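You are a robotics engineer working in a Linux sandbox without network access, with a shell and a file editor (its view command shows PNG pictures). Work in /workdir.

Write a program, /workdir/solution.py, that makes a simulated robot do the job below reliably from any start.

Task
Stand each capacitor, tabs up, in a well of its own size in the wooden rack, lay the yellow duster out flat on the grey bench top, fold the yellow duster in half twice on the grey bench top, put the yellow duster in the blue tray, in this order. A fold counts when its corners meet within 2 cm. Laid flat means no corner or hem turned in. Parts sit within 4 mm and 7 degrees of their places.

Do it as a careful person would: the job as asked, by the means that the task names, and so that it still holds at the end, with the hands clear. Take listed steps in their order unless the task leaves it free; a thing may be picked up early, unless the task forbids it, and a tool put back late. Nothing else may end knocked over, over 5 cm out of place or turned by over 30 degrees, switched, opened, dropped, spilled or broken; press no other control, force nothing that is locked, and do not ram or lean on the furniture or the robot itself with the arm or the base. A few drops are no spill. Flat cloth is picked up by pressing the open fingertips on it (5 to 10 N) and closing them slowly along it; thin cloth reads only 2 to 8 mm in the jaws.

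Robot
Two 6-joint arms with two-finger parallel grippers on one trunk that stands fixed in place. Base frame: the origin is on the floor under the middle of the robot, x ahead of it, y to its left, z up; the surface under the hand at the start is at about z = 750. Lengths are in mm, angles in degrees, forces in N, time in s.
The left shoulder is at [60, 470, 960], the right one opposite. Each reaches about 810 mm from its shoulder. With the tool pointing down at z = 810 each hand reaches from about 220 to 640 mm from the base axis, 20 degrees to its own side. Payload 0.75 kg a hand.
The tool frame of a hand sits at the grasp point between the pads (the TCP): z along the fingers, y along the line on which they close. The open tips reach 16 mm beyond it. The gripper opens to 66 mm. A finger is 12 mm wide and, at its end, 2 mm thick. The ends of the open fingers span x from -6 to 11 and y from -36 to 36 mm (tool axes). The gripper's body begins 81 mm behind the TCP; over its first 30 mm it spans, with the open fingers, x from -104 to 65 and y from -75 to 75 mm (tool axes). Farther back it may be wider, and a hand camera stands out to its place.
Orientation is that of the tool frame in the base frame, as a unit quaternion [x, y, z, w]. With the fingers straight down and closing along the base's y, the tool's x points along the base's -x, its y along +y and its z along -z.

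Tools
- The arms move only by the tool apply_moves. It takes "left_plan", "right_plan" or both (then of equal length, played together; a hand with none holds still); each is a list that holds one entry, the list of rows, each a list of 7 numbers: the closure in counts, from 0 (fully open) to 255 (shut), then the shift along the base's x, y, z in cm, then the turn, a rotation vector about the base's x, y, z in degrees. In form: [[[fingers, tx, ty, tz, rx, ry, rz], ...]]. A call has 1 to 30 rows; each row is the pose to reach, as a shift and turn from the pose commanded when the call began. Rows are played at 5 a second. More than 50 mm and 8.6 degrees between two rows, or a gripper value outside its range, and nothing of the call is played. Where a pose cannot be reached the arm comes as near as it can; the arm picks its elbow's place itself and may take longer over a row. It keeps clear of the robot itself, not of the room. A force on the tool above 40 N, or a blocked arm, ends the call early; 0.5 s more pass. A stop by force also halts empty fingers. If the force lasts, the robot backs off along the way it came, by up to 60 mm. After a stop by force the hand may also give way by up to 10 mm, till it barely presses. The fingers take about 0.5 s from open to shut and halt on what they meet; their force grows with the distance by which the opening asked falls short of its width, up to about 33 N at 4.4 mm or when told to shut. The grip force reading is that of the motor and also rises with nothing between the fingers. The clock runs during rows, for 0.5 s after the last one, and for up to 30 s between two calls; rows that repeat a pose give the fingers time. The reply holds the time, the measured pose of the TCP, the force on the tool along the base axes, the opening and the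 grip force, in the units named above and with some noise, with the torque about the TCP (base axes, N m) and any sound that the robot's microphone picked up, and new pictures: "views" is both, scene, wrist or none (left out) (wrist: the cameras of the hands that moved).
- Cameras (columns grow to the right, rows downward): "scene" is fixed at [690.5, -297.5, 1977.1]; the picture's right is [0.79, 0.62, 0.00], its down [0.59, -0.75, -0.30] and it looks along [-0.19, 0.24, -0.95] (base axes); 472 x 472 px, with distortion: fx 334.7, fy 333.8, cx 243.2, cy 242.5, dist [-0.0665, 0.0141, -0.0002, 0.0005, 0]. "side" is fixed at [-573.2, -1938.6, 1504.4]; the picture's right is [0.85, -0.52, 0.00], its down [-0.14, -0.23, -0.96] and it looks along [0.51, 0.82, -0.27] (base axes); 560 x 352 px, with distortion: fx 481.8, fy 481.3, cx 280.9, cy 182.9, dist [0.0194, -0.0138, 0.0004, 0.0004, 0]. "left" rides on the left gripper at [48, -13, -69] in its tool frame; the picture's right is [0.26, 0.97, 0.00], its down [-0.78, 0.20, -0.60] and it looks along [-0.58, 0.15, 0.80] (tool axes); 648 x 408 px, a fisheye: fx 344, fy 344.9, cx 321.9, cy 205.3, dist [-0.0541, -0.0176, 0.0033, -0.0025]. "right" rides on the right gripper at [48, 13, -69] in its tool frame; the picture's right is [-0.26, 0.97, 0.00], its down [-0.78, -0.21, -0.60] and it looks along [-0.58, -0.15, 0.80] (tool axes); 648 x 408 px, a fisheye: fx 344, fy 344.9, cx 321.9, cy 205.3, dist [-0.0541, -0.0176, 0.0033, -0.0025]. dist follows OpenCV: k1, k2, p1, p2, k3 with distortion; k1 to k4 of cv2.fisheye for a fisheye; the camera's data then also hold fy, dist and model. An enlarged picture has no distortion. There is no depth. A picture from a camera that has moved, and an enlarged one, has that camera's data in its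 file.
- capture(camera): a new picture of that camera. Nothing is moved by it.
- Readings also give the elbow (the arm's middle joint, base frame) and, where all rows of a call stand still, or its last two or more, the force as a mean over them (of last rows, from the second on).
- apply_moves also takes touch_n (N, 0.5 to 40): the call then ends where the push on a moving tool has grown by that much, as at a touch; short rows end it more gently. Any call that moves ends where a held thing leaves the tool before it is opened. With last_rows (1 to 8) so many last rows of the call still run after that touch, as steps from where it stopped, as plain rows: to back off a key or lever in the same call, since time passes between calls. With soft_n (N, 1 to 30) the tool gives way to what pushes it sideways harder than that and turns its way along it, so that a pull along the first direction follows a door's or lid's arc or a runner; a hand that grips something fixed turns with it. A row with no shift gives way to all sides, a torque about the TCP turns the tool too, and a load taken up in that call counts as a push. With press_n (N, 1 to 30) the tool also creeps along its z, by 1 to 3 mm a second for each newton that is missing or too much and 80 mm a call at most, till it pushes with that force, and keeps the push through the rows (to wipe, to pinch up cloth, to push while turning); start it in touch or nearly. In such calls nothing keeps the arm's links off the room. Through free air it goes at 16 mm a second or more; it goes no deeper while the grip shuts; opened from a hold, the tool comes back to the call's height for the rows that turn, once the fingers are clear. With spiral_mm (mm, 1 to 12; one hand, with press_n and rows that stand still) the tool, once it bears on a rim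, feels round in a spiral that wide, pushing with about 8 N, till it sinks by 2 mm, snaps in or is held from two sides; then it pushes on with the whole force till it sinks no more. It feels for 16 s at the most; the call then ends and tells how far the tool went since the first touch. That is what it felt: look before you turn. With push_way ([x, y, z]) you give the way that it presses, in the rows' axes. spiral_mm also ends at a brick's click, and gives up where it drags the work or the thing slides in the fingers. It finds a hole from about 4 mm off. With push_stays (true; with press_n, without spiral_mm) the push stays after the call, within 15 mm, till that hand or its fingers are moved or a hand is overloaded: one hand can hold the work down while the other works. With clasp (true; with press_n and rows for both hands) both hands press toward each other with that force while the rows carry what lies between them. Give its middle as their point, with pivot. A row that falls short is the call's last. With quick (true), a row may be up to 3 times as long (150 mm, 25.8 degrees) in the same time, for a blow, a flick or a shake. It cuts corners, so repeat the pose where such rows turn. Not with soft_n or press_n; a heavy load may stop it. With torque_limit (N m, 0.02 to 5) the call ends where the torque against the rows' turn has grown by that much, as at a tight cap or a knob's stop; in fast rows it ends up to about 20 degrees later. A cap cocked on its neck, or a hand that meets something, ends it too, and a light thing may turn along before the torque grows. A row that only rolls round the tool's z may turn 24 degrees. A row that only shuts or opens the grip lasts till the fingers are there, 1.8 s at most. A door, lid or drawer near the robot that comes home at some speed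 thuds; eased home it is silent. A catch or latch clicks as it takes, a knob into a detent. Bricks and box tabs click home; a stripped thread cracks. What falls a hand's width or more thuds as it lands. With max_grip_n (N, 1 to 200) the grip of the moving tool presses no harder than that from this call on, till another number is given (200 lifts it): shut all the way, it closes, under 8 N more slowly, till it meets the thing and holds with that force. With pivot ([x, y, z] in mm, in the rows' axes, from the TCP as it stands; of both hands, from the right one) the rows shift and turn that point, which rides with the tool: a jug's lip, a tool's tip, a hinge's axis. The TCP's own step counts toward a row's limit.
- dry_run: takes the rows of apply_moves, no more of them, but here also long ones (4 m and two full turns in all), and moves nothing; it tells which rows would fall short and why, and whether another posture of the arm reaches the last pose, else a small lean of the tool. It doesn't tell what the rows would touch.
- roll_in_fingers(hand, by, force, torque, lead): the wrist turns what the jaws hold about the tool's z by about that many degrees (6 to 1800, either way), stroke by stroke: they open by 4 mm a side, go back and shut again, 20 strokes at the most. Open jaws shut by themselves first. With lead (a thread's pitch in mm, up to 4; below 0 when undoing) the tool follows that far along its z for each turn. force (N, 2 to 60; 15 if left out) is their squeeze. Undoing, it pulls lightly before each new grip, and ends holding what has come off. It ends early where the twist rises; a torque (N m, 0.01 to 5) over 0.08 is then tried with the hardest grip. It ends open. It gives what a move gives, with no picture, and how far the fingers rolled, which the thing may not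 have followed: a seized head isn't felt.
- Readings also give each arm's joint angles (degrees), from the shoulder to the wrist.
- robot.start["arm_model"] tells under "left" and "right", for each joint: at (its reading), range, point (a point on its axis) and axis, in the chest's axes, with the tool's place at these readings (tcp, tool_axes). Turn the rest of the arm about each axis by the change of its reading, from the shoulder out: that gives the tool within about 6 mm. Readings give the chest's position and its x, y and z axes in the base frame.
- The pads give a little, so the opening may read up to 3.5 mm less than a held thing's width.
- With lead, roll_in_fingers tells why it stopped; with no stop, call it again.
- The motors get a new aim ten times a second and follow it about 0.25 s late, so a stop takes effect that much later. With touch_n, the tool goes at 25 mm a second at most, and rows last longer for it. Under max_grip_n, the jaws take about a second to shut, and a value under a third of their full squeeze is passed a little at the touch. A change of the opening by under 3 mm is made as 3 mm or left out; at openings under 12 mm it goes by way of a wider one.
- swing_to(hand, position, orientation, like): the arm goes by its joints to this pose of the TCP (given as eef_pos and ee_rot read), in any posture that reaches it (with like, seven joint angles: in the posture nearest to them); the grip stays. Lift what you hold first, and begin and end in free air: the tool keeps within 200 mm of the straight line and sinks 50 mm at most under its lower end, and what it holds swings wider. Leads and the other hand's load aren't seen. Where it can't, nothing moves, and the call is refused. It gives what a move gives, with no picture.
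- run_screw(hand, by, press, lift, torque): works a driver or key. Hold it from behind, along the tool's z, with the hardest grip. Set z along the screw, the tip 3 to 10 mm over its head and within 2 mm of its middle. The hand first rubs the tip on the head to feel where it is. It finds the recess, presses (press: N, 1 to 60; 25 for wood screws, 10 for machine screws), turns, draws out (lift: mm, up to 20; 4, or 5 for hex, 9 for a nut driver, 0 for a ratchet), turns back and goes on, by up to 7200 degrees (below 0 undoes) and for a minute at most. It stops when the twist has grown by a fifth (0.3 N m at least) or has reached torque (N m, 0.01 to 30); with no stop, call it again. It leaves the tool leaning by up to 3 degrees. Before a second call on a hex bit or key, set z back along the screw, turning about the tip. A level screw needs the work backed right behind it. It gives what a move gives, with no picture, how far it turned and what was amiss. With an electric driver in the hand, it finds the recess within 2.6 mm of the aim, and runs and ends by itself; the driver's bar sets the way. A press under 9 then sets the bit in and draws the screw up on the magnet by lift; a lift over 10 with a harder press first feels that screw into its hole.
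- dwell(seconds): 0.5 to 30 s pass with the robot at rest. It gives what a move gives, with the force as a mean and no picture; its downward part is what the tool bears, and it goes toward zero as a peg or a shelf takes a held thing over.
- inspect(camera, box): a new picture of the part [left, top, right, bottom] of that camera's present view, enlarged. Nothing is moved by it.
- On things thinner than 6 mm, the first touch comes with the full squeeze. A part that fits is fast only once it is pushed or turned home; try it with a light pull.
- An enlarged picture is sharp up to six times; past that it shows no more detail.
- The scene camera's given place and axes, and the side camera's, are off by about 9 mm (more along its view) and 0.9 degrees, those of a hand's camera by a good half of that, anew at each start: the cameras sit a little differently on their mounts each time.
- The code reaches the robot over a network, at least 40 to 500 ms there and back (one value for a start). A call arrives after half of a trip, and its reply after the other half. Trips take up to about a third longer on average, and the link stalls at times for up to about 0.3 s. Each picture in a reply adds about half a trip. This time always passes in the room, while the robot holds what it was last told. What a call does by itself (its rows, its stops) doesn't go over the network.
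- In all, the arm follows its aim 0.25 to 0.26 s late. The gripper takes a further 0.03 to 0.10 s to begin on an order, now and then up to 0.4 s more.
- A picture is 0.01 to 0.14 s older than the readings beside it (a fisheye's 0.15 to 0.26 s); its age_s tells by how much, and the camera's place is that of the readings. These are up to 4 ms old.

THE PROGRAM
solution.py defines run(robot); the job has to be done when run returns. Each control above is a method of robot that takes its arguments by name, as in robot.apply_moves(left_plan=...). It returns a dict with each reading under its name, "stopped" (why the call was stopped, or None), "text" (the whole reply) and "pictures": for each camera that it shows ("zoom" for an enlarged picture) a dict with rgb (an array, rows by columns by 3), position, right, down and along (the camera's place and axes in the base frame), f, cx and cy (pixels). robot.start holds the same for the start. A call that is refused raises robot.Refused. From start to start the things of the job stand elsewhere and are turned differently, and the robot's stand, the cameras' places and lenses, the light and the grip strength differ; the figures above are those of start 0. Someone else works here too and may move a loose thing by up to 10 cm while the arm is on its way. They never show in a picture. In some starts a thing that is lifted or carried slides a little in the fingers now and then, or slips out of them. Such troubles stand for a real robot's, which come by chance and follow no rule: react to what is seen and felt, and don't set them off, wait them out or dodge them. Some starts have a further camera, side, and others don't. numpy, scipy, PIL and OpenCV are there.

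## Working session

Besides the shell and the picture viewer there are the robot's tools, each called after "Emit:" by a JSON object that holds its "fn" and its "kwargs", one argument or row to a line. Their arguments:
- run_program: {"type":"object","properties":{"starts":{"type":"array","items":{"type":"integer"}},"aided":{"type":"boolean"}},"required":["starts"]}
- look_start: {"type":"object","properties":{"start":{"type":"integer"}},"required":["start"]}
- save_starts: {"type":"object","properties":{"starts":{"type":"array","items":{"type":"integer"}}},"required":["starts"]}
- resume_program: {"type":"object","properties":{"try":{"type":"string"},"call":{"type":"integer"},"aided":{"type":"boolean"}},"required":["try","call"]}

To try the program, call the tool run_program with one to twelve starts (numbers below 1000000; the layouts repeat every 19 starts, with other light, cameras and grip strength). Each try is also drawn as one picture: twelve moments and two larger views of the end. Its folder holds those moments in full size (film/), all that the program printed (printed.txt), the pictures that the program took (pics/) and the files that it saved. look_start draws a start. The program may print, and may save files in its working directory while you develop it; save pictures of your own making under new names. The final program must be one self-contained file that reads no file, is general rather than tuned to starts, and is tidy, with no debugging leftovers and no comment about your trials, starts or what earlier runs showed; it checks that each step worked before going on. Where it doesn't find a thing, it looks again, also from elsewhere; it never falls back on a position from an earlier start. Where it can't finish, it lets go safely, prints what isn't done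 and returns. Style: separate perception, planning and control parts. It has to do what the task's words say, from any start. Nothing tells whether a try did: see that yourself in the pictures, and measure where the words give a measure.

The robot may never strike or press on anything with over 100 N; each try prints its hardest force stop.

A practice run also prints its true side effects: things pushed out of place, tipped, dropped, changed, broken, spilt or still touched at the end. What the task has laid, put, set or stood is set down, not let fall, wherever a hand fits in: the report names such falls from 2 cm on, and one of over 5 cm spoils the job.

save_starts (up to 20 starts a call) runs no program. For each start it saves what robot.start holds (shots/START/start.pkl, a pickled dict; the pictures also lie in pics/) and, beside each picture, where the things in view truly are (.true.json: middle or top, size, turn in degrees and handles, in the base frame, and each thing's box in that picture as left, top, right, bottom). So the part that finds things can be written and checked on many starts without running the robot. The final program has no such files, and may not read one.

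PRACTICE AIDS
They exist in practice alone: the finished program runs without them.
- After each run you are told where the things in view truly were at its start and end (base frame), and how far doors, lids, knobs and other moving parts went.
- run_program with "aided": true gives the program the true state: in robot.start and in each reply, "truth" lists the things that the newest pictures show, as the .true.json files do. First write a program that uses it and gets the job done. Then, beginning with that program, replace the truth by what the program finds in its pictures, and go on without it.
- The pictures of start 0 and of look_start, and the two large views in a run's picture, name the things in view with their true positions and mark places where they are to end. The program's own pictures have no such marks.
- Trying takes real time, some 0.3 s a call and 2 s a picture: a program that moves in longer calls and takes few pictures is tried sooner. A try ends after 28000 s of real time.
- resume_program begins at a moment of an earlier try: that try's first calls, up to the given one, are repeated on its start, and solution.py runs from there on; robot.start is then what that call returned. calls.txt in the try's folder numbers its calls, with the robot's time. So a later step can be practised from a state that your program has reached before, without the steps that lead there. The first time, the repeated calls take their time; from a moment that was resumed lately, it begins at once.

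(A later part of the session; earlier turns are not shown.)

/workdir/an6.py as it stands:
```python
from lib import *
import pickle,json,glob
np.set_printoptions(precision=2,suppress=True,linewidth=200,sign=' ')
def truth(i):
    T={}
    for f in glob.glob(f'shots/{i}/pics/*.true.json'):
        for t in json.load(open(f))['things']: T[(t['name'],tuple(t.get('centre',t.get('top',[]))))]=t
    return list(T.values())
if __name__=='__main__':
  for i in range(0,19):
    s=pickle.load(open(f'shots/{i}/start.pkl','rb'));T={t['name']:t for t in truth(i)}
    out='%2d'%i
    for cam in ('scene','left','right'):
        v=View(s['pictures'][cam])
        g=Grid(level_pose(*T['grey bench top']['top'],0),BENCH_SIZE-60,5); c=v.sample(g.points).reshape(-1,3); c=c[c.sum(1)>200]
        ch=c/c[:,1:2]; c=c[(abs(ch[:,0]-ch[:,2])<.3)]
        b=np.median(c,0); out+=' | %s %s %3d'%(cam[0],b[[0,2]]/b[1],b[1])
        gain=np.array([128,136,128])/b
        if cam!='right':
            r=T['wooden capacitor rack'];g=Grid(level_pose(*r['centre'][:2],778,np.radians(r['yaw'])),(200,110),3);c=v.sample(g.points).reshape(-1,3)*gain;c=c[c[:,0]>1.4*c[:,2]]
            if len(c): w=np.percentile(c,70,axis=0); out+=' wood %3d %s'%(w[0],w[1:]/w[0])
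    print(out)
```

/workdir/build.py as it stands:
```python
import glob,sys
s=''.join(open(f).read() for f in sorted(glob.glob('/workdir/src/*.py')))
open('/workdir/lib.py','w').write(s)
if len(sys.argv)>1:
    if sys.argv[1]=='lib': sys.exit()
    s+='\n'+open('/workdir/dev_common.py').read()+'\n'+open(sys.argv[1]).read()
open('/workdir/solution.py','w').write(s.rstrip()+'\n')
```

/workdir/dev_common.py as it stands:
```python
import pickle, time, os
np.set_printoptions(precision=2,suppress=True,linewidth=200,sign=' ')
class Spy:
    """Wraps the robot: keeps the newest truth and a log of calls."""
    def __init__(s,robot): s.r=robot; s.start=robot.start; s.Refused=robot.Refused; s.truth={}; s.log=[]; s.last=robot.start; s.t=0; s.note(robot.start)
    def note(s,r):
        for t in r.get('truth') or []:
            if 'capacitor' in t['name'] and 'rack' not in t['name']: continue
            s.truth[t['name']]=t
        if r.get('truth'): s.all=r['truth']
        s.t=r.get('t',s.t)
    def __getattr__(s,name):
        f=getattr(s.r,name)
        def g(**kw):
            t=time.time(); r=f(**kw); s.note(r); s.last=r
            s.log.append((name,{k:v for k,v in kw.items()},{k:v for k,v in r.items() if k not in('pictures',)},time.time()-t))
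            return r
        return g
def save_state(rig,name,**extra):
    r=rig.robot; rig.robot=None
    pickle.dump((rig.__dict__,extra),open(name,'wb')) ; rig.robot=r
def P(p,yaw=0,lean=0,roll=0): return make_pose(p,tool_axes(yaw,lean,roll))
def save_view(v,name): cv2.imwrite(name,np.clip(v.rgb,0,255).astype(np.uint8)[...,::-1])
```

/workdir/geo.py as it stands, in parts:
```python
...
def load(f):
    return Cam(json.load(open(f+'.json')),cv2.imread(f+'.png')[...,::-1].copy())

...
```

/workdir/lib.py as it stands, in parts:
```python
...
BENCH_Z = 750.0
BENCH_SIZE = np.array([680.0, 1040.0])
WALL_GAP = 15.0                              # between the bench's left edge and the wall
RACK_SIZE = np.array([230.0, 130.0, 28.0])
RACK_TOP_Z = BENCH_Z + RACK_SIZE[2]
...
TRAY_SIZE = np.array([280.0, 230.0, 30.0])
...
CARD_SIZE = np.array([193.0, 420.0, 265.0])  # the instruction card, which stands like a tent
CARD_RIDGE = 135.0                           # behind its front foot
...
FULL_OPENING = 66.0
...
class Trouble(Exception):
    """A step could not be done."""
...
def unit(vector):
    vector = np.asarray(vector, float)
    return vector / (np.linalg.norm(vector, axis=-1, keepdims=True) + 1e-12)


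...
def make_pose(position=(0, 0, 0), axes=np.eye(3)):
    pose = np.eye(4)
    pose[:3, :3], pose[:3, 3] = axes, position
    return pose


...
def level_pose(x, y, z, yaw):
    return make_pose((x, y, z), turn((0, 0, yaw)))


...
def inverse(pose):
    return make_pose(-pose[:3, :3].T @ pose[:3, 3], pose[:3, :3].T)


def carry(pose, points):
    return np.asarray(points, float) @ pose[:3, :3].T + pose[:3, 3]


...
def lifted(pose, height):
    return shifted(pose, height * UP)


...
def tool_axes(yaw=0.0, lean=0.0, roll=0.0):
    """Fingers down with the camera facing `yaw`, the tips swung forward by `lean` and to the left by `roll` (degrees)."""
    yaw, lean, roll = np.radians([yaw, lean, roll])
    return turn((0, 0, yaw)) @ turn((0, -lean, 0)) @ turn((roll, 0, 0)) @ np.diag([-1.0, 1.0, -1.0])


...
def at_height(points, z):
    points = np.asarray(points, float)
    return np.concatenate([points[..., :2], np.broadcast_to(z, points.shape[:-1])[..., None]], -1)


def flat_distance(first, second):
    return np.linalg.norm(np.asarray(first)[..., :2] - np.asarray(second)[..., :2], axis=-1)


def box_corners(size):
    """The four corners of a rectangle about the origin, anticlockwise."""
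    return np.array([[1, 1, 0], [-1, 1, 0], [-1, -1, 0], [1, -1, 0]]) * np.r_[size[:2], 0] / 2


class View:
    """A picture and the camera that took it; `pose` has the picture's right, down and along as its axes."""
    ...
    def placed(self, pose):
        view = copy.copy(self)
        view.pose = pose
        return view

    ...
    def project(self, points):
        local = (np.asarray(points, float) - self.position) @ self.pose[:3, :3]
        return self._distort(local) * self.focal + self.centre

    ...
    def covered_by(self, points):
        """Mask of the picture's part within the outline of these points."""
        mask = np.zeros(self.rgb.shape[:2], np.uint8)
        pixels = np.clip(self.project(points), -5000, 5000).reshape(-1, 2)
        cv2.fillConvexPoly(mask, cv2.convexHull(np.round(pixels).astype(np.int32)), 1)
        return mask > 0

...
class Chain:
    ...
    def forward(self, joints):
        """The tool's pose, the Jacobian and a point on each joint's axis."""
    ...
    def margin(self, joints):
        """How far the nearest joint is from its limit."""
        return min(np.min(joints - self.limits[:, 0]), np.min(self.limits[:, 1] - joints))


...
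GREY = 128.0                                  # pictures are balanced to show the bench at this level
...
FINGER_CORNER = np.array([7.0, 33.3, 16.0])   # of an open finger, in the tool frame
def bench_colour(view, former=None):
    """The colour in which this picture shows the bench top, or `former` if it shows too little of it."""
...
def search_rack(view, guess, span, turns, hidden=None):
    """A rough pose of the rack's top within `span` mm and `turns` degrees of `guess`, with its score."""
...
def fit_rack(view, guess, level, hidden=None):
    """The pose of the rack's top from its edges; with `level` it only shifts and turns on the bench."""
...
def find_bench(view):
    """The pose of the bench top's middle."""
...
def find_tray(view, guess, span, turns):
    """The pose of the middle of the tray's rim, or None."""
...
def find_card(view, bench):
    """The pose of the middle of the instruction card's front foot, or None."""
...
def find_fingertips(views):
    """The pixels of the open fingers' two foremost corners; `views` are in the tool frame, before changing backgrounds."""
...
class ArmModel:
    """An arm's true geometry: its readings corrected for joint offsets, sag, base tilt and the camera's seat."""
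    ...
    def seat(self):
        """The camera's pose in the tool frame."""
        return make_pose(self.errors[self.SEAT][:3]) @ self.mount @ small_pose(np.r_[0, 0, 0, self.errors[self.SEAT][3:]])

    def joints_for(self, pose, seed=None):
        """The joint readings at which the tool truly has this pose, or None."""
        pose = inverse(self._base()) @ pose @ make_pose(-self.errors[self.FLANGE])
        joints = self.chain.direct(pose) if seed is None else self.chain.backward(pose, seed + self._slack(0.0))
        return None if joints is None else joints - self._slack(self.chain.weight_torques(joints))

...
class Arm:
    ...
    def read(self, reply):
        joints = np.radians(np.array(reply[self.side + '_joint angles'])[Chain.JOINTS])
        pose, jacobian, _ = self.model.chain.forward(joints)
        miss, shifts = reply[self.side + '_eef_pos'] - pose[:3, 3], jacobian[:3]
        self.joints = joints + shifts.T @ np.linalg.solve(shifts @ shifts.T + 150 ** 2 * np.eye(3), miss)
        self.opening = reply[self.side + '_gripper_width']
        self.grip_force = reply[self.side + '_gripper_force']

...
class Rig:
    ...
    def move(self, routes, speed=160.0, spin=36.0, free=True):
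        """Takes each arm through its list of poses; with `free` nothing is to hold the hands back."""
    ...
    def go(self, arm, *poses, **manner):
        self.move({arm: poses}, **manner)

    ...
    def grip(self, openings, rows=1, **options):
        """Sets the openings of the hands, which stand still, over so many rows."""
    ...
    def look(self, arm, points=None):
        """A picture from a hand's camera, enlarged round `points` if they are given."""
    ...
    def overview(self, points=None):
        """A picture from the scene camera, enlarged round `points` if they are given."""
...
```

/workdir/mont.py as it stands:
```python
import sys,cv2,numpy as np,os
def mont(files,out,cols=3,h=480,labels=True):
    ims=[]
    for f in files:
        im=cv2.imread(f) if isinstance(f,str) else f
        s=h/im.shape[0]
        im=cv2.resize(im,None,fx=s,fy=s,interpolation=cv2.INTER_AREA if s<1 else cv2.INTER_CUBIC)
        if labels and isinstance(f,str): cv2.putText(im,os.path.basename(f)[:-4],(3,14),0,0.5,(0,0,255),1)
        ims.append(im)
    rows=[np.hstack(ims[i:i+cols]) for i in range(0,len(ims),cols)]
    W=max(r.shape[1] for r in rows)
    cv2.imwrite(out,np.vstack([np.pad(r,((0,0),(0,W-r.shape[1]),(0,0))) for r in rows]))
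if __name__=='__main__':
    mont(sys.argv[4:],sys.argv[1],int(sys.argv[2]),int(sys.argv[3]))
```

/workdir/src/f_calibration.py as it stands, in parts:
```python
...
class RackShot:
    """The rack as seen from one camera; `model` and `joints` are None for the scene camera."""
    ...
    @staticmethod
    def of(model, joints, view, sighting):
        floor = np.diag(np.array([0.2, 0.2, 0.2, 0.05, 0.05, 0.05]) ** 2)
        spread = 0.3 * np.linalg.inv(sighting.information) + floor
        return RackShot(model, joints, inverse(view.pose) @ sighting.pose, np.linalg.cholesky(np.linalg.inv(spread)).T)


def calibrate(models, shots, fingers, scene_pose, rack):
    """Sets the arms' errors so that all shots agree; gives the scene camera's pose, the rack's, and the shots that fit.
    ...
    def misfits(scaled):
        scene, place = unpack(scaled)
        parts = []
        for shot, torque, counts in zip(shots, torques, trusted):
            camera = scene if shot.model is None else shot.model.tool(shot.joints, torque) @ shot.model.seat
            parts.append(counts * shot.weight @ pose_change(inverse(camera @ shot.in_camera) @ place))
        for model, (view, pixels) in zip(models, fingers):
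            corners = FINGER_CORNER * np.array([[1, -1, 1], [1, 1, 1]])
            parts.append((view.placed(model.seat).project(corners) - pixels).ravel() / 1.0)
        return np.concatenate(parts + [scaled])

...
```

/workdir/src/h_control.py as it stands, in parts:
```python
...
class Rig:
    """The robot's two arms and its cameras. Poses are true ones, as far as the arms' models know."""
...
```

```bash
cd /workdir
cat > src/g_planning.py <<'EOF'


# ======================================================================================================
# Planning: what is in the way, and poses that keep clear of it
# ======================================================================================================

STAND_FRONT, STAND_TOP_Z = 215.0, 875.0      # the robot's own stand


def box_surface(low, high, spacing):
    axes = [np.linspace(a, b, int((b - a) / spacing) + 2) for a, b in zip(low, high)]
    points = np.stack(np.meshgrid(*axes), -1).reshape(-1, 3)
    return points[np.any(np.isclose(points, low) | np.isclose(points, high), 1)]


def finger_points(opening):
    """Points on the two fingers, in the tool frame."""
    depth, across, face, side = (part.ravel() for part in np.meshgrid(
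        [16, 8, 0, -10, -20, -32, -45, -60], np.linspace(-1, 1, 5), [0, 1], [-1, 1]))
    width, thickness = np.interp(depth, (-45, 16), (23, 7)), np.interp(depth, (-45, 16), (18, 3))
    return np.stack([2 + across * width, side * (opening / 2 + face * thickness), depth], 1)


HAND_BODY = np.vstack([box_surface(low, high, 18) for low, high in (
    ((-26, -76, -110), (26, 76, -64)), ((28, -34, -100), (68, 34, -55)),
    ((-116, -25, -140), (-60, 25, -84)), ((-42, -42, -225), (42, 42, -110)))])


def hand_points(opening):
    return np.vstack([finger_points(opening), HAND_BODY])


def outside(gaps):
    """Signed distance from a solid, given the distances past each of its perpendicular faces."""
    return np.linalg.norm(np.maximum(gaps, 0), axis=-1) + np.minimum(gaps.max(-1), 0)


def distance_to_block(points, top, size):
    """From a block that stands on the bench; `top` is the pose of the middle of its upper face."""
    local = carry(inverse(top), points)
    return outside(np.c_[np.abs(local[:, :2]) - size[:2] / 2, local[:, 2]])


@dataclass
class Room:
    """What is known of the things on the bench."""
    bench: np.ndarray
    card: np.ndarray
    tray: np.ndarray
    rack: np.ndarray
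    capacitors: list = field(default_factory=list)

    def furniture_gaps(self, points):
        """Each point's distance from the wall, the robot's stand and the instruction card."""
        gaps = np.minimum(self.bench[1, 3] + BENCH_SIZE[1] / 2 + WALL_GAP - points[:, 1],
                          outside(np.c_[points[:, 0] - STAND_FRONT, points[:, 2] - STAND_TOP_Z]))
        if self.card is not None:
            local = carry(inverse(self.card), points)
            front = local @ unit((-CARD_SIZE[2], 0, CARD_RIDGE))
            gaps = np.minimum(gaps, outside(np.c_[front, np.abs(local[:, 1]) - CARD_SIZE[1] / 2]))
        return gaps

    def thing_gaps(self, points, spared=()):
        """Each point's distance from the rack, the tray and the capacitors, but for those `spared`."""
        gaps = [distance_to_block(points, getattr(self, name), size)
                for name, size in (('rack', RACK_SIZE), ('tray', TRAY_SIZE)) if name not in spared]
        gaps += [each.distances(points) for each in self.capacitors if not any(each is other for other in spared)]
        return np.min(gaps + [np.full(len(points), np.inf)], 0)

    def clearance(self, pose, opening=FULL_OPENING, spared=()):
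        """How near a hand comes to anything; the furniture's place is less sure, so it counts as nearer."""
        points = carry(pose, hand_points(opening))
        return min(self.furniture_gaps(points).min() - 8, self.thing_gaps(points, spared).min(),
                   carry(pose, HAND_BODY)[:, 2].min() - BENCH_Z)


def ease_of(model, pose):
    """How many degrees the arm is from a limit, from full stretch or from a straight wrist at this pose."""
    joints = model.joints_for(pose)
    if joints is None:
        return -1.0
    return float(np.degrees(min(model.chain.margin(joints), joints[2] - np.radians(12), joints[4] - np.radians(6))))


def viewing_pose(model, target, axes, distance, ahead=14.0):
    """The pose from which the hand's camera sees `target` so many degrees ahead of the fingers' direction."""
    way = np.array([-np.sin(np.radians(ahead)), 0.0, np.cos(np.radians(ahead))])
    return make_pose(target - axes @ (model.seat[:3, 3] * (1, 0, 1) + distance * way), axes)


# Yaw, lean, roll, the camera's distance, and how far ahead of the fingers the rack appears.
SURVEY_VIEWS = {
    'left': ((-25, -3, 0, 420, 42), (0, -5, 0, 420, 42), (30, -3, 0, 420, 42), (65, 10, 0, 390, 38), (35, 25, 10, 290, 14),
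             (30, 5, -22, 270, 14), (0, 3, 0, 270, 14), (-30, 5, 18, 270, 14), (-15, 28, 0, 290, 14), (5, 12, 0, 290, 30)),
    'right': ((65, 25, 0, 470, 30), (85, 10, 0, 480, 42), (45, 22, 22, 480, 36), (70, 32, -20, 560, 34),
              (100, 22, 15, 600, 44), (60, 18, 25, 640, 48), (80, 38, 0, 600, 28), (78, 12, -12, 700, 52))}
SURVEY_FLOOR_Z = 895.0


def survey_poses(room, side, model):
    """Varied poses from which a hand's camera sees the rack."""
    poses = []
    for yaw, lean, roll, distance, ahead in SURVEY_VIEWS[side]:
        for more in itertools.product((0, 40, 80, 120), (0, 10, 20), (0, 20)):
            pose = viewing_pose(model, room.rack[:3, 3], tool_axes(yaw + more[2], lean + more[1], roll), distance + more[0], ahead)
            pose = lifted(pose, max(0.0, SURVEY_FLOOR_Z - pose[2, 3]))
            if ease_of(model, pose) > 8 and room.clearance(pose) > 30:
                poses.append(pose)
                break
    return poses
EOF
python3 build.py lib; cat > an12.py <<'EOF'
from an6 import *
for i in range(19):
    s=pickle.load(open(f'shots/{i}/start.pkl','rb'))
    v=View(s['pictures']['scene']);v.rgb*=GREY/bench_colour(v)
    b=find_bench(v);room=Room(b,find_card(v,b),find_tray(v,level_pose(500,0,780,0),400,88),search_rack(v,level_pose(520,200,778,-np.pi/2),320,88)[1])
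    for h in('left','right'):
        m=ArmModel(h,s);ps=survey_poses(room,h,m)
        print(i,h,len(ps),' '.join(str(p[:3,3].round().astype(int)) for p in ps))
        if i==0: print(np.degrees([m.joints_for(p) for p in ps]).round())
    print('   start',s['left_eef_pos'],s['right_eef_pos'])
EOF
python3 an12.py
```

```text
0 left 10 [  317   429  1033] [  305   336  1040] [  325   226  1033] [ 419  127  979] [ 448  243  958] [ 451  382  955] [ 488  336  970] [ 457  301  959] [ 401  367  955] [ 384  324  936]
[[ 10. -17. 113.  -1.  87. -15.]
 [ 27. -12. 107.   2.  89.  27.]
 [ 41.   1.  94.   3.  86.  71.]
 [ 47.  32.  60.  -9.  92. 112.]
 [ 42.  22.  84. -27.  80.  85.]
 [  5.   1. 112.  19.  51.  24.]
 [ 18.  17.  84.  -1.  76.  18.]
 [ 31.  13.  94. -19.  69.   8.]
 [ 17. -12. 129.  -2.  35.   4.]
 [ 28.  -2. 118.  -8.  54.  37.]]
0 right 7 [  384    52  1006] [485 -19 955] [ 369   19  965] [245 -15 952] [ 394 -180  956] [ 435 -126  997] [ 325 -203 1020]
[[ 57.  38.  47.   4.  71.  -8.]
 [ 42.  51.  31.  13.  83. -43.]
 [ 51.  30.  70.  23.  58.  -7.]
 [ 77.  13. 103. -37.  42.  36.]
 [ 28.  17.  92.  32.  73. -47.]
 [ 32.  14.  92.  35.  52. -64.]
 [ 48.  -7. 107.  -5.  63. -28.]]
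   start [315.8, 324.6, 1010.5] [353.8, 1.8, 965.0]
1 left 10 [  333   417  1033] [  322   323  1040] [  342   213  1033] [ 436  113  979] [ 465  230  958] [ 468  369  954] [ 505  323  970] [ 474  289  959] [ 418  354  955] [ 400  312  936]
1 right 7 [  401    39  1005] [502 -32 955] [ 385    6  965] [262 -28 952] [ 411 -193  956] [ 452 -139  997] [ 342 -216 1020]
   start [359.1, 407.0, 1098.9] [354.4, 6.9, 968.3]
2 left 10 [  335   499  1033] [  323   405  1040] [  344   295  1033] [ 437  196  979] [ 467  313  958] [ 470  451  954] [ 507  405  970] [ 476  371  959] [ 419  436  955] [ 402  394  936]
2 right 7 [ 387   90  947] [ 501   25  895] [ 387   88  965] [ 263   54  952] [ 412 -111  956] [453 -56 997] [ 343 -134 1020]
   start [343.0, 437.1, 1072.9] [353.3, 5.0, 965.0]
3 left 10 [  330   477  1033] [  319   385  1040] [  339   275  1033] [ 432  176  979] [ 462  293  958] [ 465  431  955] [ 502  385  970] [ 471  349  959] [ 415  415  955] [ 398  373  936]
3 right 7 [ 383   70  949] [ 496    6  895] [ 382   68  966] [ 258   35  953] [ 408 -130  956] [448 -76 998] [ 338 -153 1020]
   start [303.0, 424.5, 1080.3] [353.6, 10.6, 964.7]
4 left 10 [  390   442  1033] [  398   423  1040] [  419   313  1033] [ 512  214  979] [ 542  330  958] [ 533  444  954] [ 582  423  969] [ 551  388  959] [ 494  454  955] [ 477  411  936]
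4 right 7 [ 452   86  895] [566 -70 928] [ 443   86  905] [ 338   72  953] [487 -93 956] [528 -39 997] [ 418 -116 1020]
   start [361.6, 392.6, 992.6] [288.5, 19.1, 965.7]
5 left 9 [  421   387  1033] [  410   294  1040] [  430   184  1033] [ 553  202  958] [ 556  340  955] [ 593  294  970] [ 562  259  959] [ 505  325  955] [ 488  282  936]
5 right 7 [473 -21 948] [587 -85 895] [473 -23 965] [349 -56 953] [ 498 -221  956] [ 539 -167  998] [ 429 -244 1020]
   start [409.7, 439.5, 1022.9] [351.8, -31.0, 966.1]
6 left 10 [  369   467  1033] [  358   374  1040] [  378   263  1033] [ 471  164  979] [ 501  281  958] [ 504  419  955] [ 541  374  970] [ 510  339  959] [ 454  405  955] [ 436  362  936]
6 right 7 [ 422   58  948] [533 -44 903] [ 422   56  965] [ 297   23  953] [ 447 -142  956] [488 -88 998] [ 378 -165 1020]
   start [333.1, 353.8, 1021.8] [289.3, 14.2, 1007.0]
7 left 10 [  363   426  1033] [  352   334  1040] [  372   224  1033] [ 465  125  979] [ 495  242  958] [ 498  380  955] [ 536  334  970] [ 504  298  959] [ 448  364  955] [ 431  322  936]
7 right 7 [  431    51  1006] [529 -45 895] [ 416   17  966] [291 -16 953] [ 441 -181  956] [ 481 -127  998] [ 371 -204 1020]
   start [298.2, 344.1, 1068.6] [353.6, 7.9, 965.4]
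8 left 10 [  352   438  1033] [  341   345  1040] [  361   234  1033] [ 454  135  979] [ 484  252  958] [ 487  391  955] [ 524  345  970] [ 493  310  959] [ 437  376  955] [ 420  333  936]
8 right 7 [  420    61  1006] [519 -35 895] [ 405   27  966] [280  -6 953] [ 430 -171  956] [ 471 -117  998] [ 360 -194 1020]
   start [351.6, 458.6, 1007.9] [286.9, 37.1, 965.7]
9 left 10 [  414   460  1033] [  402   367  1041] [  423   256  1033] [ 516  157  979] [ 546  274  958] [ 549  412  955] [ 586  367  970] [ 555  332  959] [ 498  398  955] [ 481  355  936]
9 right 7 [ 467   51  947] [574 -89 915] [ 447   30  905] [ 342   16  952] [ 492 -150  956] [533 -95 997] [ 423 -173 1020]
   start [350.7, 457.8, 1011.1] [288.2, 26.0, 996.2]
10 left 10 [  359   483  1033] [  348   390  1040] [  368   280  1033] [ 461  181  979] [ 491  298  958] [ 494  436  954] [ 531  390  969] [ 500  355  959] [ 444  421  955] [ 426  379  936]
10 right 7 [ 412   76  948] [522 -26 904] [ 412   74  966] [ 287   41  953] [ 437 -125  956] [477 -70 998] [ 367 -147 1020]
   start [345.6, 448.7, 1003.2] [286.8, 40.2, 965.4]
11 left 10 [  299   458  1033] [  307   439  1041] [  328   330  1033] [ 420  231  980] [ 450  347  959] [ 454  486  955] [ 491  439  970] [ 460  404  959] [ 403  470  955] [ 386  428  936]
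11 right 7 [ 371  125  948] [ 481   22  904] [ 351  103  906] [ 246   89  953] [396 -76 956] [436 -22 998] [ 326  -99 1020]
   start [294.9, 372.3, 1038.8] [289.3, 14.7, 966.0]
12 left 10 [  329   444  1033] [  318   351  1040] [  338   241  1033] [ 432  142  979] [ 461  258  958] [ 464  397  955] [ 501  351  970] [ 470  316  959] [ 414  382  955] [ 397  339  936]
12 right 7 [  397    67  1006] [496 -29 895] [ 382   34  965] [ 257    0  953] [ 407 -165  956] [ 448 -111  998] [ 337 -188 1020]
   start [270.6, 376.3, 1073.3] [353.8, 7.0, 965.4]
13 left 9 [  435   467  1033] [  424   374  1040] [  444   265  1033] [ 567  282  958] [ 570  421  955] [ 608  374  970] [ 576  339  959] [ 520  405  955] [ 503  363  936]
13 right 7 [ 488   60  949] [ 591 -118  929] [ 468   38  906] [ 363   25  954] [ 513 -141  956] [553 -86 998] [ 443 -163 1021]
   start [398.5, 401.4, 1062.6] [353.5, -4.0, 965.7]
14 left 10 [  345   412  1033] [  333   319  1040] [  354   209  1033] [ 447  110  979] [ 476  226  958] [ 480  365  955] [ 517  319  970] [ 486  284  959] [ 429  350  955] [ 412  308  936]
14 right 7 [  412    35  1005] [511 -61 895] [ 397    2  965] [273 -32 952] [ 422 -197  956] [ 463 -143  997] [ 353 -220 1020]
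   start [358.4, 408.0, 1000.1] [289.1, -25.1, 1036.8]
15 left 10 [  335   498  1033] [  323   405  1040] [  344   296  1033] [ 437  197  979] [ 467  313  958] [ 470  452  954] [ 507  405  970] [ 476  371  959] [ 419  436  955] [ 402  394  936]
15 right 7 [ 388   91  948] [ 501   26  895] [ 387   89  966] [ 263   55  953] [ 413 -110  956] [453 -56 998] [ 343 -133 1020]
   start [347.8, 459.2, 1020.0] [353.5, 2.3, 964.7]
16 left 10 [  332   454  1033] [  321   361  1040] [  341   251  1033] [ 434  152  979] [ 464  269  958] [ 467  407  955] [ 504  361  970] [ 473  326  959] [ 416  392  955] [ 399  350  936]
16 right 7 [ 385   46  948] [498 -18 895] [ 384   44  965] [ 260   11  953] [ 409 -154  956] [ 450 -100  997] [ 340 -177 1020]
   start [292.7, 405.3, 1067.8] [288.7, 23.4, 966.2]
17 left 10 [  339   417  1033] [  327   324  1041] [  348   213  1033] [ 441  114  979] [ 470  231  958] [ 473  370  955] [ 511  324  970] [ 479  289  959] [ 423  355  955] [ 406  312  936]
17 right 7 [  406    40  1006] [506 -56 895] [ 391    7  965] [267 -27 953] [ 417 -192  956] [ 457 -138  997] [ 347 -215 1020]
   start [385.2, 403.0, 1008.0] [288.3, 26.3, 966.2]
18 left 10 [  362   533  1033] [  351   441  1040] [  371   331  1033] [ 464  232  979] [ 494  349  958] [ 497  487  955] [ 534  441  970] [ 503  405  959] [ 446  471  955] [ 429  429  936]
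18 right 7 [ 414  126  949] [521 -14 916] [ 394  105  906] [ 289   91  954] [439 -74 957] [480 -20 998] [ 370  -97 1021]
   start [325.9, 367.5, 1024.6] [353.8, -2.0, 965.2]
```

```bash
cd /workdir && cat >> src/g_planning.py <<'EOF'


def resting_pose(side):
    return make_pose((260, 500, 1040) if side == 'left' else (280, -440, 1020), tool_axes())


def arm_solids(model, joints):
    """Point sets whose hulls hold the arm."""
    _, _, (_, shoulder, elbow, _, wrist, _) = model.chain.forward(joints)
    ball = 42 * unit(box_surface((-1, -1, -1), (1, 1, 1), 1.5))
    tool = model.tool(joints)
    return [np.vstack([shoulder + ball, elbow + ball]), np.vstack([elbow + ball, wrist + ball]),
            carry(tool, HAND_BODY), carry(tool, finger_points(FULL_OPENING))]
EOF
cat > src/j_survey.py <<'EOF'


# ======================================================================================================
# The job: looking round
# ======================================================================================================

def hidden_by_arms(rig, view):
    return np.any([view.covered_by(solid) for arm in rig.arms for solid in arm_solids(arm.model, arm.joints)], 0)


def rack_points(rack, margin=15.0):
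    return carry(rack, box_corners(RACK_SIZE + 2 * margin))


def rack_from_above(rig):
    """The scene camera's enlarged view of the rack, and the rack's rough pose in it."""
    view = rig.overview()
    _, rough = search_rack(view, level_pose(520, 200, RACK_TOP_Z, -np.pi / 2), 320, 88, hidden_by_arms(rig, view))
    view = rig.overview(rack_points(rough, 25))
    return view, search_rack(view, rough, 12, 4, hidden_by_arms(rig, view))[1]


def photograph_rack(rig, room, arm, other):
    """Takes one hand round the rack; gives its shots of the rack, and each whole picture with the joints behind it."""
    shots, pictures = [], []
    for pose in survey_poses(room, arm.side, arm.model):
        rig.move({arm: [pose]} if pictures else {arm: [pose], other: [resting_pose(other.side)]})
        view = rig.look(arm)
        pictures.append((view, arm.joints))
        _, rough = search_rack(view, room.rack, 70, 8)
        if np.linalg.norm(view.position - rough[:3, 3]) > 350:
            view = rig.look(arm, rack_points(rough))
        sighting = fit_rack(view, rough, level=False)
        if sighting is not None and sighting.support > 80:
            in_camera = inverse(arm.pose @ arm.model.seat) @ sighting.pose
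            shots.append(RackShot.of(arm.model, arm.joints, in_camera, sighting.information))
    return shots, pictures


def survey(rig):
    """Finds the fixed things and calibrates the arms on the rack; gives the room and the left hand's views of it."""
    scene = rig.overview()
    bench = find_bench(scene)
    room = Room(bench, find_card(scene, bench), None, None)
    for _ in range(3):
        view, room.rack = rack_from_above(rig)
        room.tray = find_tray(scene, level_pose(500, 0, BENCH_Z + TRAY_SIZE[2], 0), 400, 88)
        taken = [photograph_rack(rig, room, arm, other) for arm, other in (rig.arms, rig.arms[::-1])]
        rig.go(rig.right, resting_pose('right'))
        view, rack = rack_from_above(rig)
        sighting = fit_rack(view, rack, level=False, hidden=hidden_by_arms(rig, view))
        fingers = []
        for arm, (_, pictures) in zip(rig.arms, taken):
            views = [each.placed(arm.model.mount) for each, _ in pictures]
            fingers.append((views[0], find_fingertips(views)))
        if sighting is None or flat_distance(rack[:3, 3], room.rack[:3, 3]) > 6 or min(len(shots) for shots, _ in taken) < 4:
            continue
        shots = [RackShot.of(None, None, inverse(rig.scene_pose) @ sighting.pose, sighting.information)]
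        scene_pose, rack, trusted = calibrate([arm.model for arm in rig.arms], shots + taken[0][0] + taken[1][0],
                                              fingers, rig.scene_given, rack)
        if trusted[0] and trusted.mean() > 0.7:
            rig.scene_pose, room.rack = scene_pose, rack
            scene = rig.overview()
            room.bench = find_bench(scene)
            room.card = find_card(scene, room.bench)
            room.tray = find_tray(scene, level_pose(500, 0, BENCH_Z + TRAY_SIZE[2], 0), 400, 88)
            model = rig.left.model
            return room, [each.placed(model.tool(joints) @ model.seat) for each, joints in taken[0][1]]
    raise Trouble('the cameras do not agree on the rack')
EOF
python3 - <<'EOF'
s=open('/workdir/src/f_calibration.py').read()
s=s.replace("""    def of(model, joints, view, sighting):""","""    def of(model, joints, in_camera, information):""").replace("np.linalg.inv(sighting.information)","np.linalg.inv(information)").replace("RackShot(model, joints, inverse(view.pose) @ sighting.pose, ","RackShot(model, joints, in_camera, ")
s=s.replace("""            corners = FINGER_CORNER * np.array([[1, -1, 1], [1, 1, 1]])
            parts.append((view.placed(model.seat).project(corners) - pixels).ravel() / 1.0)
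""","""            if pixels is not None:
                parts.append((view.placed(model.seat).project(FINGER_CORNER * [[1, -1, 1], [1, 1, 1]]) - pixels).ravel())
""")
open('/workdir/src/f_calibration.py','w').write(s.rstrip()+'\n')
s=open('/workdir/src/g_planning.py').read()
s=s.replace("""                for name, size in (('rack', RACK_SIZE), ('tray', TRAY_SIZE)) if name not in spared]""","""                for name, size in (('rack', RACK_SIZE), ('tray', TRAY_SIZE))
                if getattr(self, name) is not None and not any(name is other for other in spared)]""")
open('/workdir/src/g_planning.py','w').write(s)
EOF
cat >> dev_common.py <<'EOF'
class _U(pickle.Unpickler):
    def find_class(s,m,n): return globals()[n] if n in globals() and not m.startswith(('numpy','builtins','copyreg','scipy')) else super().find_class(m,n)
class _P(pickle.Pickler):
    def reducer_override(s,o):
        if isinstance(o,type) and globals().get(o.__name__) is o and o.__module__==__name__: return (eval,('__import__("builtins").KLASS["%s"]'%o.__name__,))
        return NotImplemented
import builtins; builtins.KLASS=globals()
def dump(o,name): _P(open(name,'wb')).dump(o)
def load(name): return pickle.load(open(name,'rb'))
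def save_state(rig,name,**extra):
    spy=rig.robot; d=dict(rig.__dict__); d.pop('robot')
    n=getattr(spy,'before',0)+len(spy.log); dump((d,extra,n),name+'.pkl'); print('STATE',name,'call',n,'t',spy.t,'real',round(sum(l[3] for l in spy.log)))
def load_state(robot,name):
    d,extra,n=load(name); rig=Rig.__new__(Rig); rig.__dict__.update(d)
    if robot is not None: rig.robot=Spy(robot); rig.robot.before=n
    return rig,extra
EOF
cat > dev_survey.py <<'EOF'
def run(robot):
    spy=Spy(robot); rig=Rig(spy)
    room,views=survey(rig)
    T=spy.truth
    print('rack',room.rack[:2,3]-T['wooden capacitor rack']['centre'][:2],'tray',room.tray[:2,3]-T['blue tray']['centre'][:2],'bench',room.bench[:2,3])
    for a in rig.arms: print(a.model.errors)
    save_state(rig,'surveyed',room=room,views=views)
EOF
python3 build.py dev_survey.py
```

```text
(no output)
```

Emit:
{"fn": "run_program", "kwargs": {
  "starts": [2,5],
  "aided": true
}}

```text
start 2: the program crashed; ended at 85 s after 53 calls; force stops 0; side effects: none; picture: runs/007_start2/film.png
truly, at the start (base frame, mm): wooden capacitor rack middle [529.0, 416.0, 764.0], turned -71.0 degrees; blue capacitor middle [303.0, 346.0, 782.0], turned -97.0 degrees; blue capacitor middle [398.0, 595.0, 782.0], turned -109.0 degrees; white capacitor middle [394.0, 196.0, 785.0], turned -81.0 degrees; white capacitor middle [272.0, 499.0, 785.0], turned -79.0 degrees; silver capacitor middle [282.0, 592.0, 789.0], turned -65.0 degrees; silver capacitor middle [290.0, 295.0, 789.0], turned -98.0 degrees; black capacitor middle [383.0, 474.0, 793.0], turned -109.0 degrees; black capacitor middle [378.0, 267.0, 793.0], turned -96.0 degrees; yellow duster middle [381.0, 66.0, 768.0], its own corners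 [[467.0, 90.0, 751.0], [519.0, 37.0, 763.0], [248.0, 75.0, 752.0], [349.0, 164.0, 751.0]], 26% lying open; grey bench top top [550.0, 115.0, 750.0], turned 90.0 degrees; duster tray top [400.0, -250.0, 754.0], turned -90.0 degrees; blue tray middle [400.0, -250.0, 765.0], turned -90.0 degrees
truly, at the end (base frame, mm): wooden capacitor rack middle [529.0, 416.0, 764.0], turned -71.0 degrees; blue capacitor middle [303.0, 346.0, 782.0], turned -97.0 degrees; blue capacitor middle [398.0, 595.0, 782.0], turned -109.0 degrees; white capacitor middle [394.0, 196.0, 785.0], turned -81.0 degrees; white capacitor middle [272.0, 499.0, 785.0], turned -79.0 degrees; silver capacitor middle [282.0, 592.0, 789.0], turned -65.0 degrees; silver capacitor middle [290.0, 295.0, 789.0], turned -98.0 degrees; black capacitor middle [383.0, 474.0, 793.0], turned -109.0 degrees; black capacitor middle [378.0, 267.0, 793.0], turned -96.0 degrees; yellow duster middle [381.0, 66.0, 768.0], its own corners [[467.0, 90.0, 751.0], [519.0, 37.0, 763.0], [248.0, 75.0, 752.0], [349.0, 164.0, 751.0]], 26% lying open; grey bench top top [550.0, 115.0, 750.0], turned 90.0 degrees; duster tray top [400.0, -250.0, 754.0], turned -90.0 degrees; blue tray middle [400.0, -250.0, 765.0], turned -90.0 degrees; wire brush middle [330.0, -750.0, 770.0], turned 160.0 degrees
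rack [-4.65  4.75] tray [-2.17  5.14] bench [ 552.  111.]
[ 0.82  0.13  0.45 -3.49  1.14  0.46  0.   -0.01 -0.01 -0.03  0.05  0.    0.21 -0.95 -0.53  0.39 -0.46  0.   -4.75  0.81  4.92 -0.29 -0.18 -0.43  0.65  0.19 -0.07]
[-0.17 -0.24  0.09  1.24  0.27 -4.32  0.    0.    0.01 -0.02 -0.02  0.   -0.05  0.72 -0.    0.12  0.14  0.    2.15  2.99  1.64 -0.13 -0.48  0.03  0.06  0.57  0.63]
Traceback (most recent call last):
  File "solution.py", line 1171, in run
    save_state(rig,'surveyed',room=room,views=views)
    ~~~~~~~~~~^^^^^^^^^^^^^^^^^^^^^^^^^^^^^^^^^^^^^^
  File "solution.py", line 1159, in save_state
    n=getattr(spy,'before',0)+len(spy.log); dump((d,extra,n),name+'.pkl'); print('STATE',name,'call',n,'t',spy.t,'real',round(sum(l[3] for l in spy.log)))
      ~~~~~~~~~~~~~~~~~~~~~~~^~~~~~~~~~~~~
TypeError: unsupported operand type(s) for +: 'function' and 'int'

start 5: the program crashed; ended at 71 s after 51 calls; force stops 0; side effects: none; picture: runs/007_start5/film.png
truly, at the start (base frame, mm): wooden capacitor rack middle [629.0, 302.0, 764.0], turned -88.0 degrees; blue capacitor middle [437.0, 419.0, 782.0], turned -81.0 degrees; blue capacitor middle [412.0, 486.0, 782.0], turned -77.0 degrees; white capacitor middle [489.0, 225.0, 785.0], turned -108.0 degrees; white capacitor middle [381.0, 334.0, 785.0], turned -97.0 degrees; silver capacitor middle [339.0, 582.0, 789.0], turned -127.0 degrees; silver capacitor middle [289.0, 256.0, 789.0], turned -98.0 degrees; black capacitor middle [508.0, 540.0, 793.0], turned -67.0 degrees; black capacitor middle [303.0, 321.0, 793.0], turned -87.0 degrees; yellow duster middle [431.0, 66.0, 768.0], its own corners [[517.0, 90.0, 751.0], [569.0, 37.0, 763.0], [298.0, 75.0, 752.0], [399.0,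 164.0, 751.0]], 26% lying open; grey bench top top [600.0, 115.0, 750.0], turned 90.0 degrees; duster tray top [450.0, -250.0, 754.0], turned -90.0 degrees; blue tray middle [450.0, -250.0, 765.0], turned -90.0 degrees; leaflet middle [820.0, 381.0, 883.0], turned -89.0 degrees
truly, at the end (base frame, mm): wooden capacitor rack middle [629.0, 302.0, 764.0], turned -88.0 degrees; blue capacitor middle [437.0, 419.0, 782.0], turned -81.0 degrees; blue capacitor middle [412.0, 486.0, 782.0], turned -77.0 degrees; white capacitor middle [489.0, 225.0, 785.0], turned -108.0 degrees; white capacitor middle [381.0, 334.0, 785.0], turned -97.0 degrees; silver capacitor middle [339.0, 582.0, 789.0], turned -127.0 degrees; silver capacitor middle [289.0, 256.0, 789.0], turned -98.0 degrees; black capacitor middle [508.0, 540.0, 793.0], turned -67.0 degrees; black capacitor middle [303.0, 321.0, 793.0], turned -87.0 degrees; yellow duster middle [431.0, 66.0, 768.0], its own corners [[517.0, 90.0, 751.0], [569.0, 37.0, 763.0], [298.0, 75.0, 752.0], [399.0, 164.0, 751.0]], 26% lying open; grey bench top top [600.0, 115.0, 750.0], turned 90.0 degrees; duster tray top [450.0, -250.0, 754.0], turned -90.0 degrees; blue tray middle [450.0, -250.0, 765.0], turned -90.0 degrees; wire brush middle [380.0, -750.0, 770.0], turned 160.0 degrees; steel motor plate middle [120.0, -750.0, 753.0], turned 90.0 degrees
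rack [ 5.55 -3.33] tray [ 2.28 -0.75] bench [ 600.  105.]
[ 0.66  0.38 -0.24 -0.77 -1.58  2.72 -0.   -0.01 -0.02 -0.05 -0.02  0.   -0.2   0.05 -0.83  0.11 -0.19 -0.   -0.9  -0.75  4.97 -0.43 -0.07 -0.75  1.73  0.14  0.28]
[-0.36  0.3   0.16 -0.33  0.11  1.04 -0.   -0.   -0.   -0.01 -0.02  0.    0.23  0.22  0.59 -0.02 -0.32 -0.   -2.65  1.01 -4.31 -0.17 -0.14 -0.01  1.13  0.73  0.05]
Traceback (most recent call last):
  File "solution.py", line 1171, in run
    save_state(rig,'surveyed',room=room,views=views)
    ~~~~~~~~~~^^^^^^^^^^^^^^^^^^^^^^^^^^^^^^^^^^^^^^
  File "solution.py", line 1159, in save_state
    n=getattr(spy,'before',0)+len(spy.log); dump((d,extra,n),name+'.pkl'); print('STATE',name,'call',n,'t',spy.t,'real',round(sum(l[3] for l in spy.log)))
      ~~~~~~~~~~~~~~~~~~~~~~~^~~~~~~~~~~~~
TypeError: unsupported operand type(s) for +: 'function' and 'int'
```

```bash
cd /workdir && sed -i 's/s.truth={}; s.log=\[\];/s.truth={}; s.before=0; s.log=[];/' dev_common.py && cat > dev_survey.py <<'EOF'
def run(robot):
    spy=Spy(robot); rig=Rig(spy)
    room,views=survey(rig)
    T=spy.truth
    off=np.r_[room.tray[:2,3]-T['blue tray']['centre'][:2],0]
    print('rack',room.rack[:2,3]-T['wooden capacitor rack']['centre'][:2],'tray',off,'bench',room.bench[:2,3])
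    save_state(rig,'surveyed',room=room,views=views)
    v=rig.overview(np.array([[250,-80,750],[620,230,750],[250,230,750],[620,-80,750]]))
    R=rig.right
    for p,y,l in (((380,20,940),20,10),((470,0,880),30,20)):
        rig.go(R,P(p,y,l)); rig.look(R)
    c=np.array(T['yellow duster']['own_corners'][1])+off
    g=c+(-18,3,0)
    rig.go(R,P(at_height(g,800),60,25)); rig.look(R)
    rig.grip({R:40})
    rig.go(R,P(at_height(g,766),60,25),speed=60,free=False); rig.look(R)
    rig.grip({R:0},rows=6); print(R.opening,R.grip_force); rig.look(R)
    rig.go(R,P((480,0,900),60,25)); print(R.opening,R.grip_force); rig.look(R); spy.capture(camera='side')
    rig.go(R,P((430,0,1230),50,70)); print(R.opening,R.grip_force); rig.look(R); spy.inspect(camera='side',box=[200,80,460,340]); rig.overview()
    print(spy.truth['yellow duster'],R.position)
    save_state(rig,'hanging',room=room)
    print([(l[0][:3],l[2].get('t'),round(l[3],1)) for l in spy.log[-25:]])
EOF
python3 build.py dev_survey.py
```

```text
(no output)
```

Emit:
{"fn": "run_program", "kwargs": {
  "starts": [0],
  "aided": true
}}

```text
start 0: the program crashed; ended at 98 s after 59 calls; force stops 0; side effects: none; picture: runs/008_start0/film.png
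truly, at the start (base frame, mm): wooden capacitor rack middle [533.0, 343.0, 764.0], turned -85.0 degrees; blue capacitor middle [297.0, 382.0, 782.0], turned -116.0 degrees; blue capacitor middle [471.0, 536.0, 782.0], turned -70.0 degrees; white capacitor middle [423.0, 314.0, 785.0], turned -107.0 degrees; white capacitor middle [318.0, 495.0, 785.0], turned -59.0 degrees; silver capacitor middle [326.0, 596.0, 789.0], turned -101.0 degrees; silver capacitor middle [404.0, 402.0, 789.0], turned -102.0 degrees; black capacitor middle [403.0, 473.0, 793.0], turned -70.0 degrees; black capacitor middle [328.0, 293.0, 793.0], turned -62.0 degrees; yellow duster middle [431.0, 66.0, 768.0], its own corners [[517.0, 90.0, 751.0], [569.0, 37.0, 763.0], [298.0, 75.0, 752.0], [399.0, 164.0, 751.0]], 26% lying open; grey bench top top [600.0, 115.0, 750.0], turned 90.0 degrees; duster tray top [450.0, -250.0, 754.0], turned -90.0 degrees; blue tray middle [450.0, -250.0, 765.0], turned -90.0 degrees
truly, at the end (base frame, mm): wooden capacitor rack middle [533.0, 343.0, 764.0], turned -85.0 degrees; blue capacitor middle [297.0, 382.0, 782.0], turned -116.0 degrees; blue capacitor middle [471.0, 536.0, 782.0], turned -70.0 degrees; white capacitor middle [423.0, 314.0, 785.0], turned -107.0 degrees; white capacitor middle [318.0, 495.0, 785.0], turned -59.0 degrees; silver capacitor middle [326.0, 596.0, 789.0], turned -101.0 degrees; silver capacitor middle [404.0, 402.0, 789.0], turned -102.0 degrees; black capacitor middle [403.0, 473.0, 793.0], turned -70.0 degrees; black capacitor middle [328.0, 293.0, 793.0], turned -62.0 degrees; yellow duster middle [431.0, 66.0, 768.0], its own corners [[517.0, 90.0, 751.0], [569.0, 37.0, 763.0], [298.0, 75.0, 752.0], [399.0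, 164.0, 751.0]], 26% lying open; grey bench top top [600.0, 115.0, 750.0], turned 90.0 degrees; duster tray top [450.0, -250.0, 754.0], turned -90.0 degrees; blue tray middle [450.0, -250.0, 765.0], turned -90.0 degrees
rack [ 2.42  5.27] tray [ 5.97  8.06  0.  ] bench [ 603.  120.]
STATE surveyed call 54 t 82.4 real 86
Traceback (most recent call last):
  File "solution.py", line 1178, in run
    rig.go(R,P(at_height(g,800),60,25)); rig.look(R)
    ~~~~~~^^^^^^^^^^^^^^^^^^^^^^^^^^^^^
  File "solution.py", line 1010, in go
    self.move({arm: poses}, **manner)
    ~~~~~~~~~^^^^^^^^^^^^^^^^^^^^^^^^
  File "solution.py", line 995, in move
    tracks = [arm.joints_along(poses) for arm, poses in zip(arms, timed)]
              ~~~~~~~~~~~~~~~~^^^^^^^
  File "solution.py", line 890, in joints_along
    raise Trouble(f'the {self.side} arm does not reach {np.round(pose[:3, 3])}')
<run_path>.Trouble: the right arm does not reach [ 531.   33.  823.]
```

```bash
cd /workdir; ls runs/008_start0/pics | grep png | tail -14
```

```text
049_right.png
050_zoom.png
052_right.png
054_zoom.png
056_right.png
057_zoom.png
060_right.png
061_zoom.png
064_scene.png
065_zoom.png
066_scene.png
067_zoom.png
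070_right.png
072_right.png
```

```bash
cd /workdir && cat > dev_c1.py <<'EOF'
def run(robot):
    rig,E=load_state(robot,'/workdir/runs/008_start0/surveyed.pkl'); spy=rig.robot; room=E['room']
    off=np.array([5,7,0])
    R=rig.left
    c=np.array([569,37,763])+off
    g=c+(-18,3,0)
    rig.go(R,P((420,200,950),-40,15),P((490,70,880),-40,25)); rig.look(R)
    rig.go(R,P(at_height(g,800),-40,25)); rig.look(R)
    rig.grip({R:40})
    rig.go(R,P(at_height(g,766),-40,25),speed=60,free=False); rig.look(R)
    rig.grip({R:0},rows=6); print(R.opening,R.grip_force); rig.look(R)
    rig.go(R,P((480,40,900),-40,25)); print(R.opening,R.grip_force); rig.look(R); spy.capture(camera='side')
    rig.go(R,P((430,30,1230),-50,70)); print(R.opening,R.grip_force); rig.look(R); spy.inspect(camera='side',box=[200,80,460,340]); rig.overview()
    print(spy.truth['yellow duster'],R.position)
    save_state(rig,'hanging',room=room)
    print([(l[0][:3],l[2].get('t'),round(l[3],1)) for l in spy.log[-25:]])
EOF
python3 build.py dev_c1.py
```

```text
(no output)
```

Emit:
{"fn": "resume_program", "kwargs": {
  "try": "runs/008_start0",
  "call": 54,
  "aided": true
}}

```text
start 0: the program ran to its end; ended at 115 s after 17 calls; force stops 0; side effects: duster is still touched; picture: runs/009_start0/film.png
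truly, at the start (base frame, mm): wooden capacitor rack middle [533.0, 343.0, 764.0], turned -85.0 degrees; blue capacitor middle [297.0, 382.0, 782.0], turned -116.0 degrees; blue capacitor middle [471.0, 536.0, 782.0], turned -70.0 degrees; white capacitor middle [423.0, 314.0, 785.0], turned -107.0 degrees; white capacitor middle [318.0, 495.0, 785.0], turned -59.0 degrees; silver capacitor middle [326.0, 596.0, 789.0], turned -101.0 degrees; silver capacitor middle [404.0, 402.0, 789.0], turned -102.0 degrees; black capacitor middle [403.0, 473.0, 793.0], turned -70.0 degrees; black capacitor middle [328.0, 293.0, 793.0], turned -62.0 degrees; yellow duster middle [431.0, 66.0, 768.0], its own corners [[517.0, 90.0, 751.0], [569.0, 37.0, 763.0], [298.0, 75.0, 752.0], [399.0, 164.0, 751.0]], 26% lying open; grey bench top top [600.0, 115.0, 750.0], turned 90.0 degrees; duster tray top [450.0, -250.0, 754.0], turned -90.0 degrees; blue tray middle [450.0, -250.0, 765.0], turned -90.0 degrees
truly, at the end (base frame, mm): wooden capacitor rack middle [533.0, 343.0, 764.0], turned -85.0 degrees; blue capacitor middle [297.0, 382.0, 782.0], turned -116.0 degrees; blue capacitor middle [471.0, 536.0, 782.0], turned -70.0 degrees; white capacitor middle [423.0, 314.0, 785.0], turned -107.0 degrees; white capacitor middle [318.0, 495.0, 785.0], turned -59.0 degrees; silver capacitor middle [326.0, 596.0, 789.0], turned -101.0 degrees; silver capacitor middle [404.0, 402.0, 789.0], turned -102.0 degrees; black capacitor middle [403.0, 473.0, 793.0], turned -70.0 degrees; black capacitor middle [328.0, 293.0, 793.0], turned -62.0 degrees; yellow duster middle [422.0, 31.0, 986.0], its own corners [[395.0, -12.0, 963.0], [438.0, 17.0, 1232.0], [453.0, 57.0, 862.0], [363.0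, 63.0, 765.0]], 14% lying open; grey bench top top [600.0, 115.0, 750.0], turned 90.0 degrees; duster tray top [450.0, -250.0, 754.0], turned -90.0 degrees; blue tray middle [450.0, -250.0, 765.0], turned -90.0 degrees; wire brush middle [380.0, -750.0, 770.0], turned 160.0 degrees; steel motor plate middle [120.0, -750.0, 753.0], turned 90.0 degrees
5.9 0.5
1.3 30.9
1.3 31.0
{'name': 'yellow duster', 'centre': [423.0, 30.0, 986.0], 'corners': [[339.0, 39.0, 806.0], [404.0, -35.0, 845.0], [507.0, 45.0, 920.0], [438.0, 90.0, 835.0]], 'top_z': 1234.0, 'own_corners': [[386.0, -4.0, 964.0], [438.0, 17.0, 1232.0], [472.0, 33.0, 862.0], [378.0, 79.0, 764.0]], 'lies_open': 0.14} [  432.36    30.44  1230.  ]
STATE hanging call 71 t 112.9 real 55
[('app', 91.5, 3.4), ('cap', None, 1.7), ('app', 94.7, 1.9), ('cap', None, 1.3), ('app', 96.9, 1.0), ('app', 99.2, 3.4), ('cap', None, 2.0), ('app', 103.1, 8.7), ('cap', None, 2.3), ('swi', 105.1, 2.5), ('app', 107.7, 6.2), ('cap', None, 1.9), ('cap', None, 2.1), ('app', 112.9, 10.5), ('cap', None, 2.3), ('ins', None, 1.9), ('cap', None, 2.0)]
```

```bash
cd /workdir; ls runs; ls runs/009*/pics | grep png | tail -14
```

```text
002_start0
003_start0
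003_start12
004_start0
005_start0
006_start3
007_start2
007_start5
008_start0
009_start0
068_scene.png
071_left.png
073_left.png
077_left.png
080_left.png
083_left.png
084_side.png
087_left.png
088_zoom.png
089_scene.png
```

```bash
cd /workdir; cd runs/009_start0/pics; python3 /workdir/mont.py /workdir/v/a.png 3 408 071_left.png 073_left.png 077_left.png 080_left.png 083_left.png 087_left.png 084_side.png 088_zoom.png 089_scene.png; cat ../calls.txt | tail -18; cd /workdir; python3 mont.py v/b.png 3 560 runs/008_start0/pics/067_zoom.png runs/008_start0/pics/070_right.png runs/008_start0/pics/072_right.png
```

```text
54 86.3 s capture
55 91.5 s apply_moves
56 92.0 s capture
57 94.7 s apply_moves
58 95.3 s capture
59 96.9 s apply_moves
60 99.2 s apply_moves
61 99.7 s capture
62 103.1 s apply_moves
63 103.7 s capture
64 105.1 s swing_to
65 107.7 s apply_moves
66 108.2 s capture
67 108.9 s capture
68 112.9 s apply_moves
69 113.4 s capture
70 114.1 s inspect
71 114.9 s capture
```

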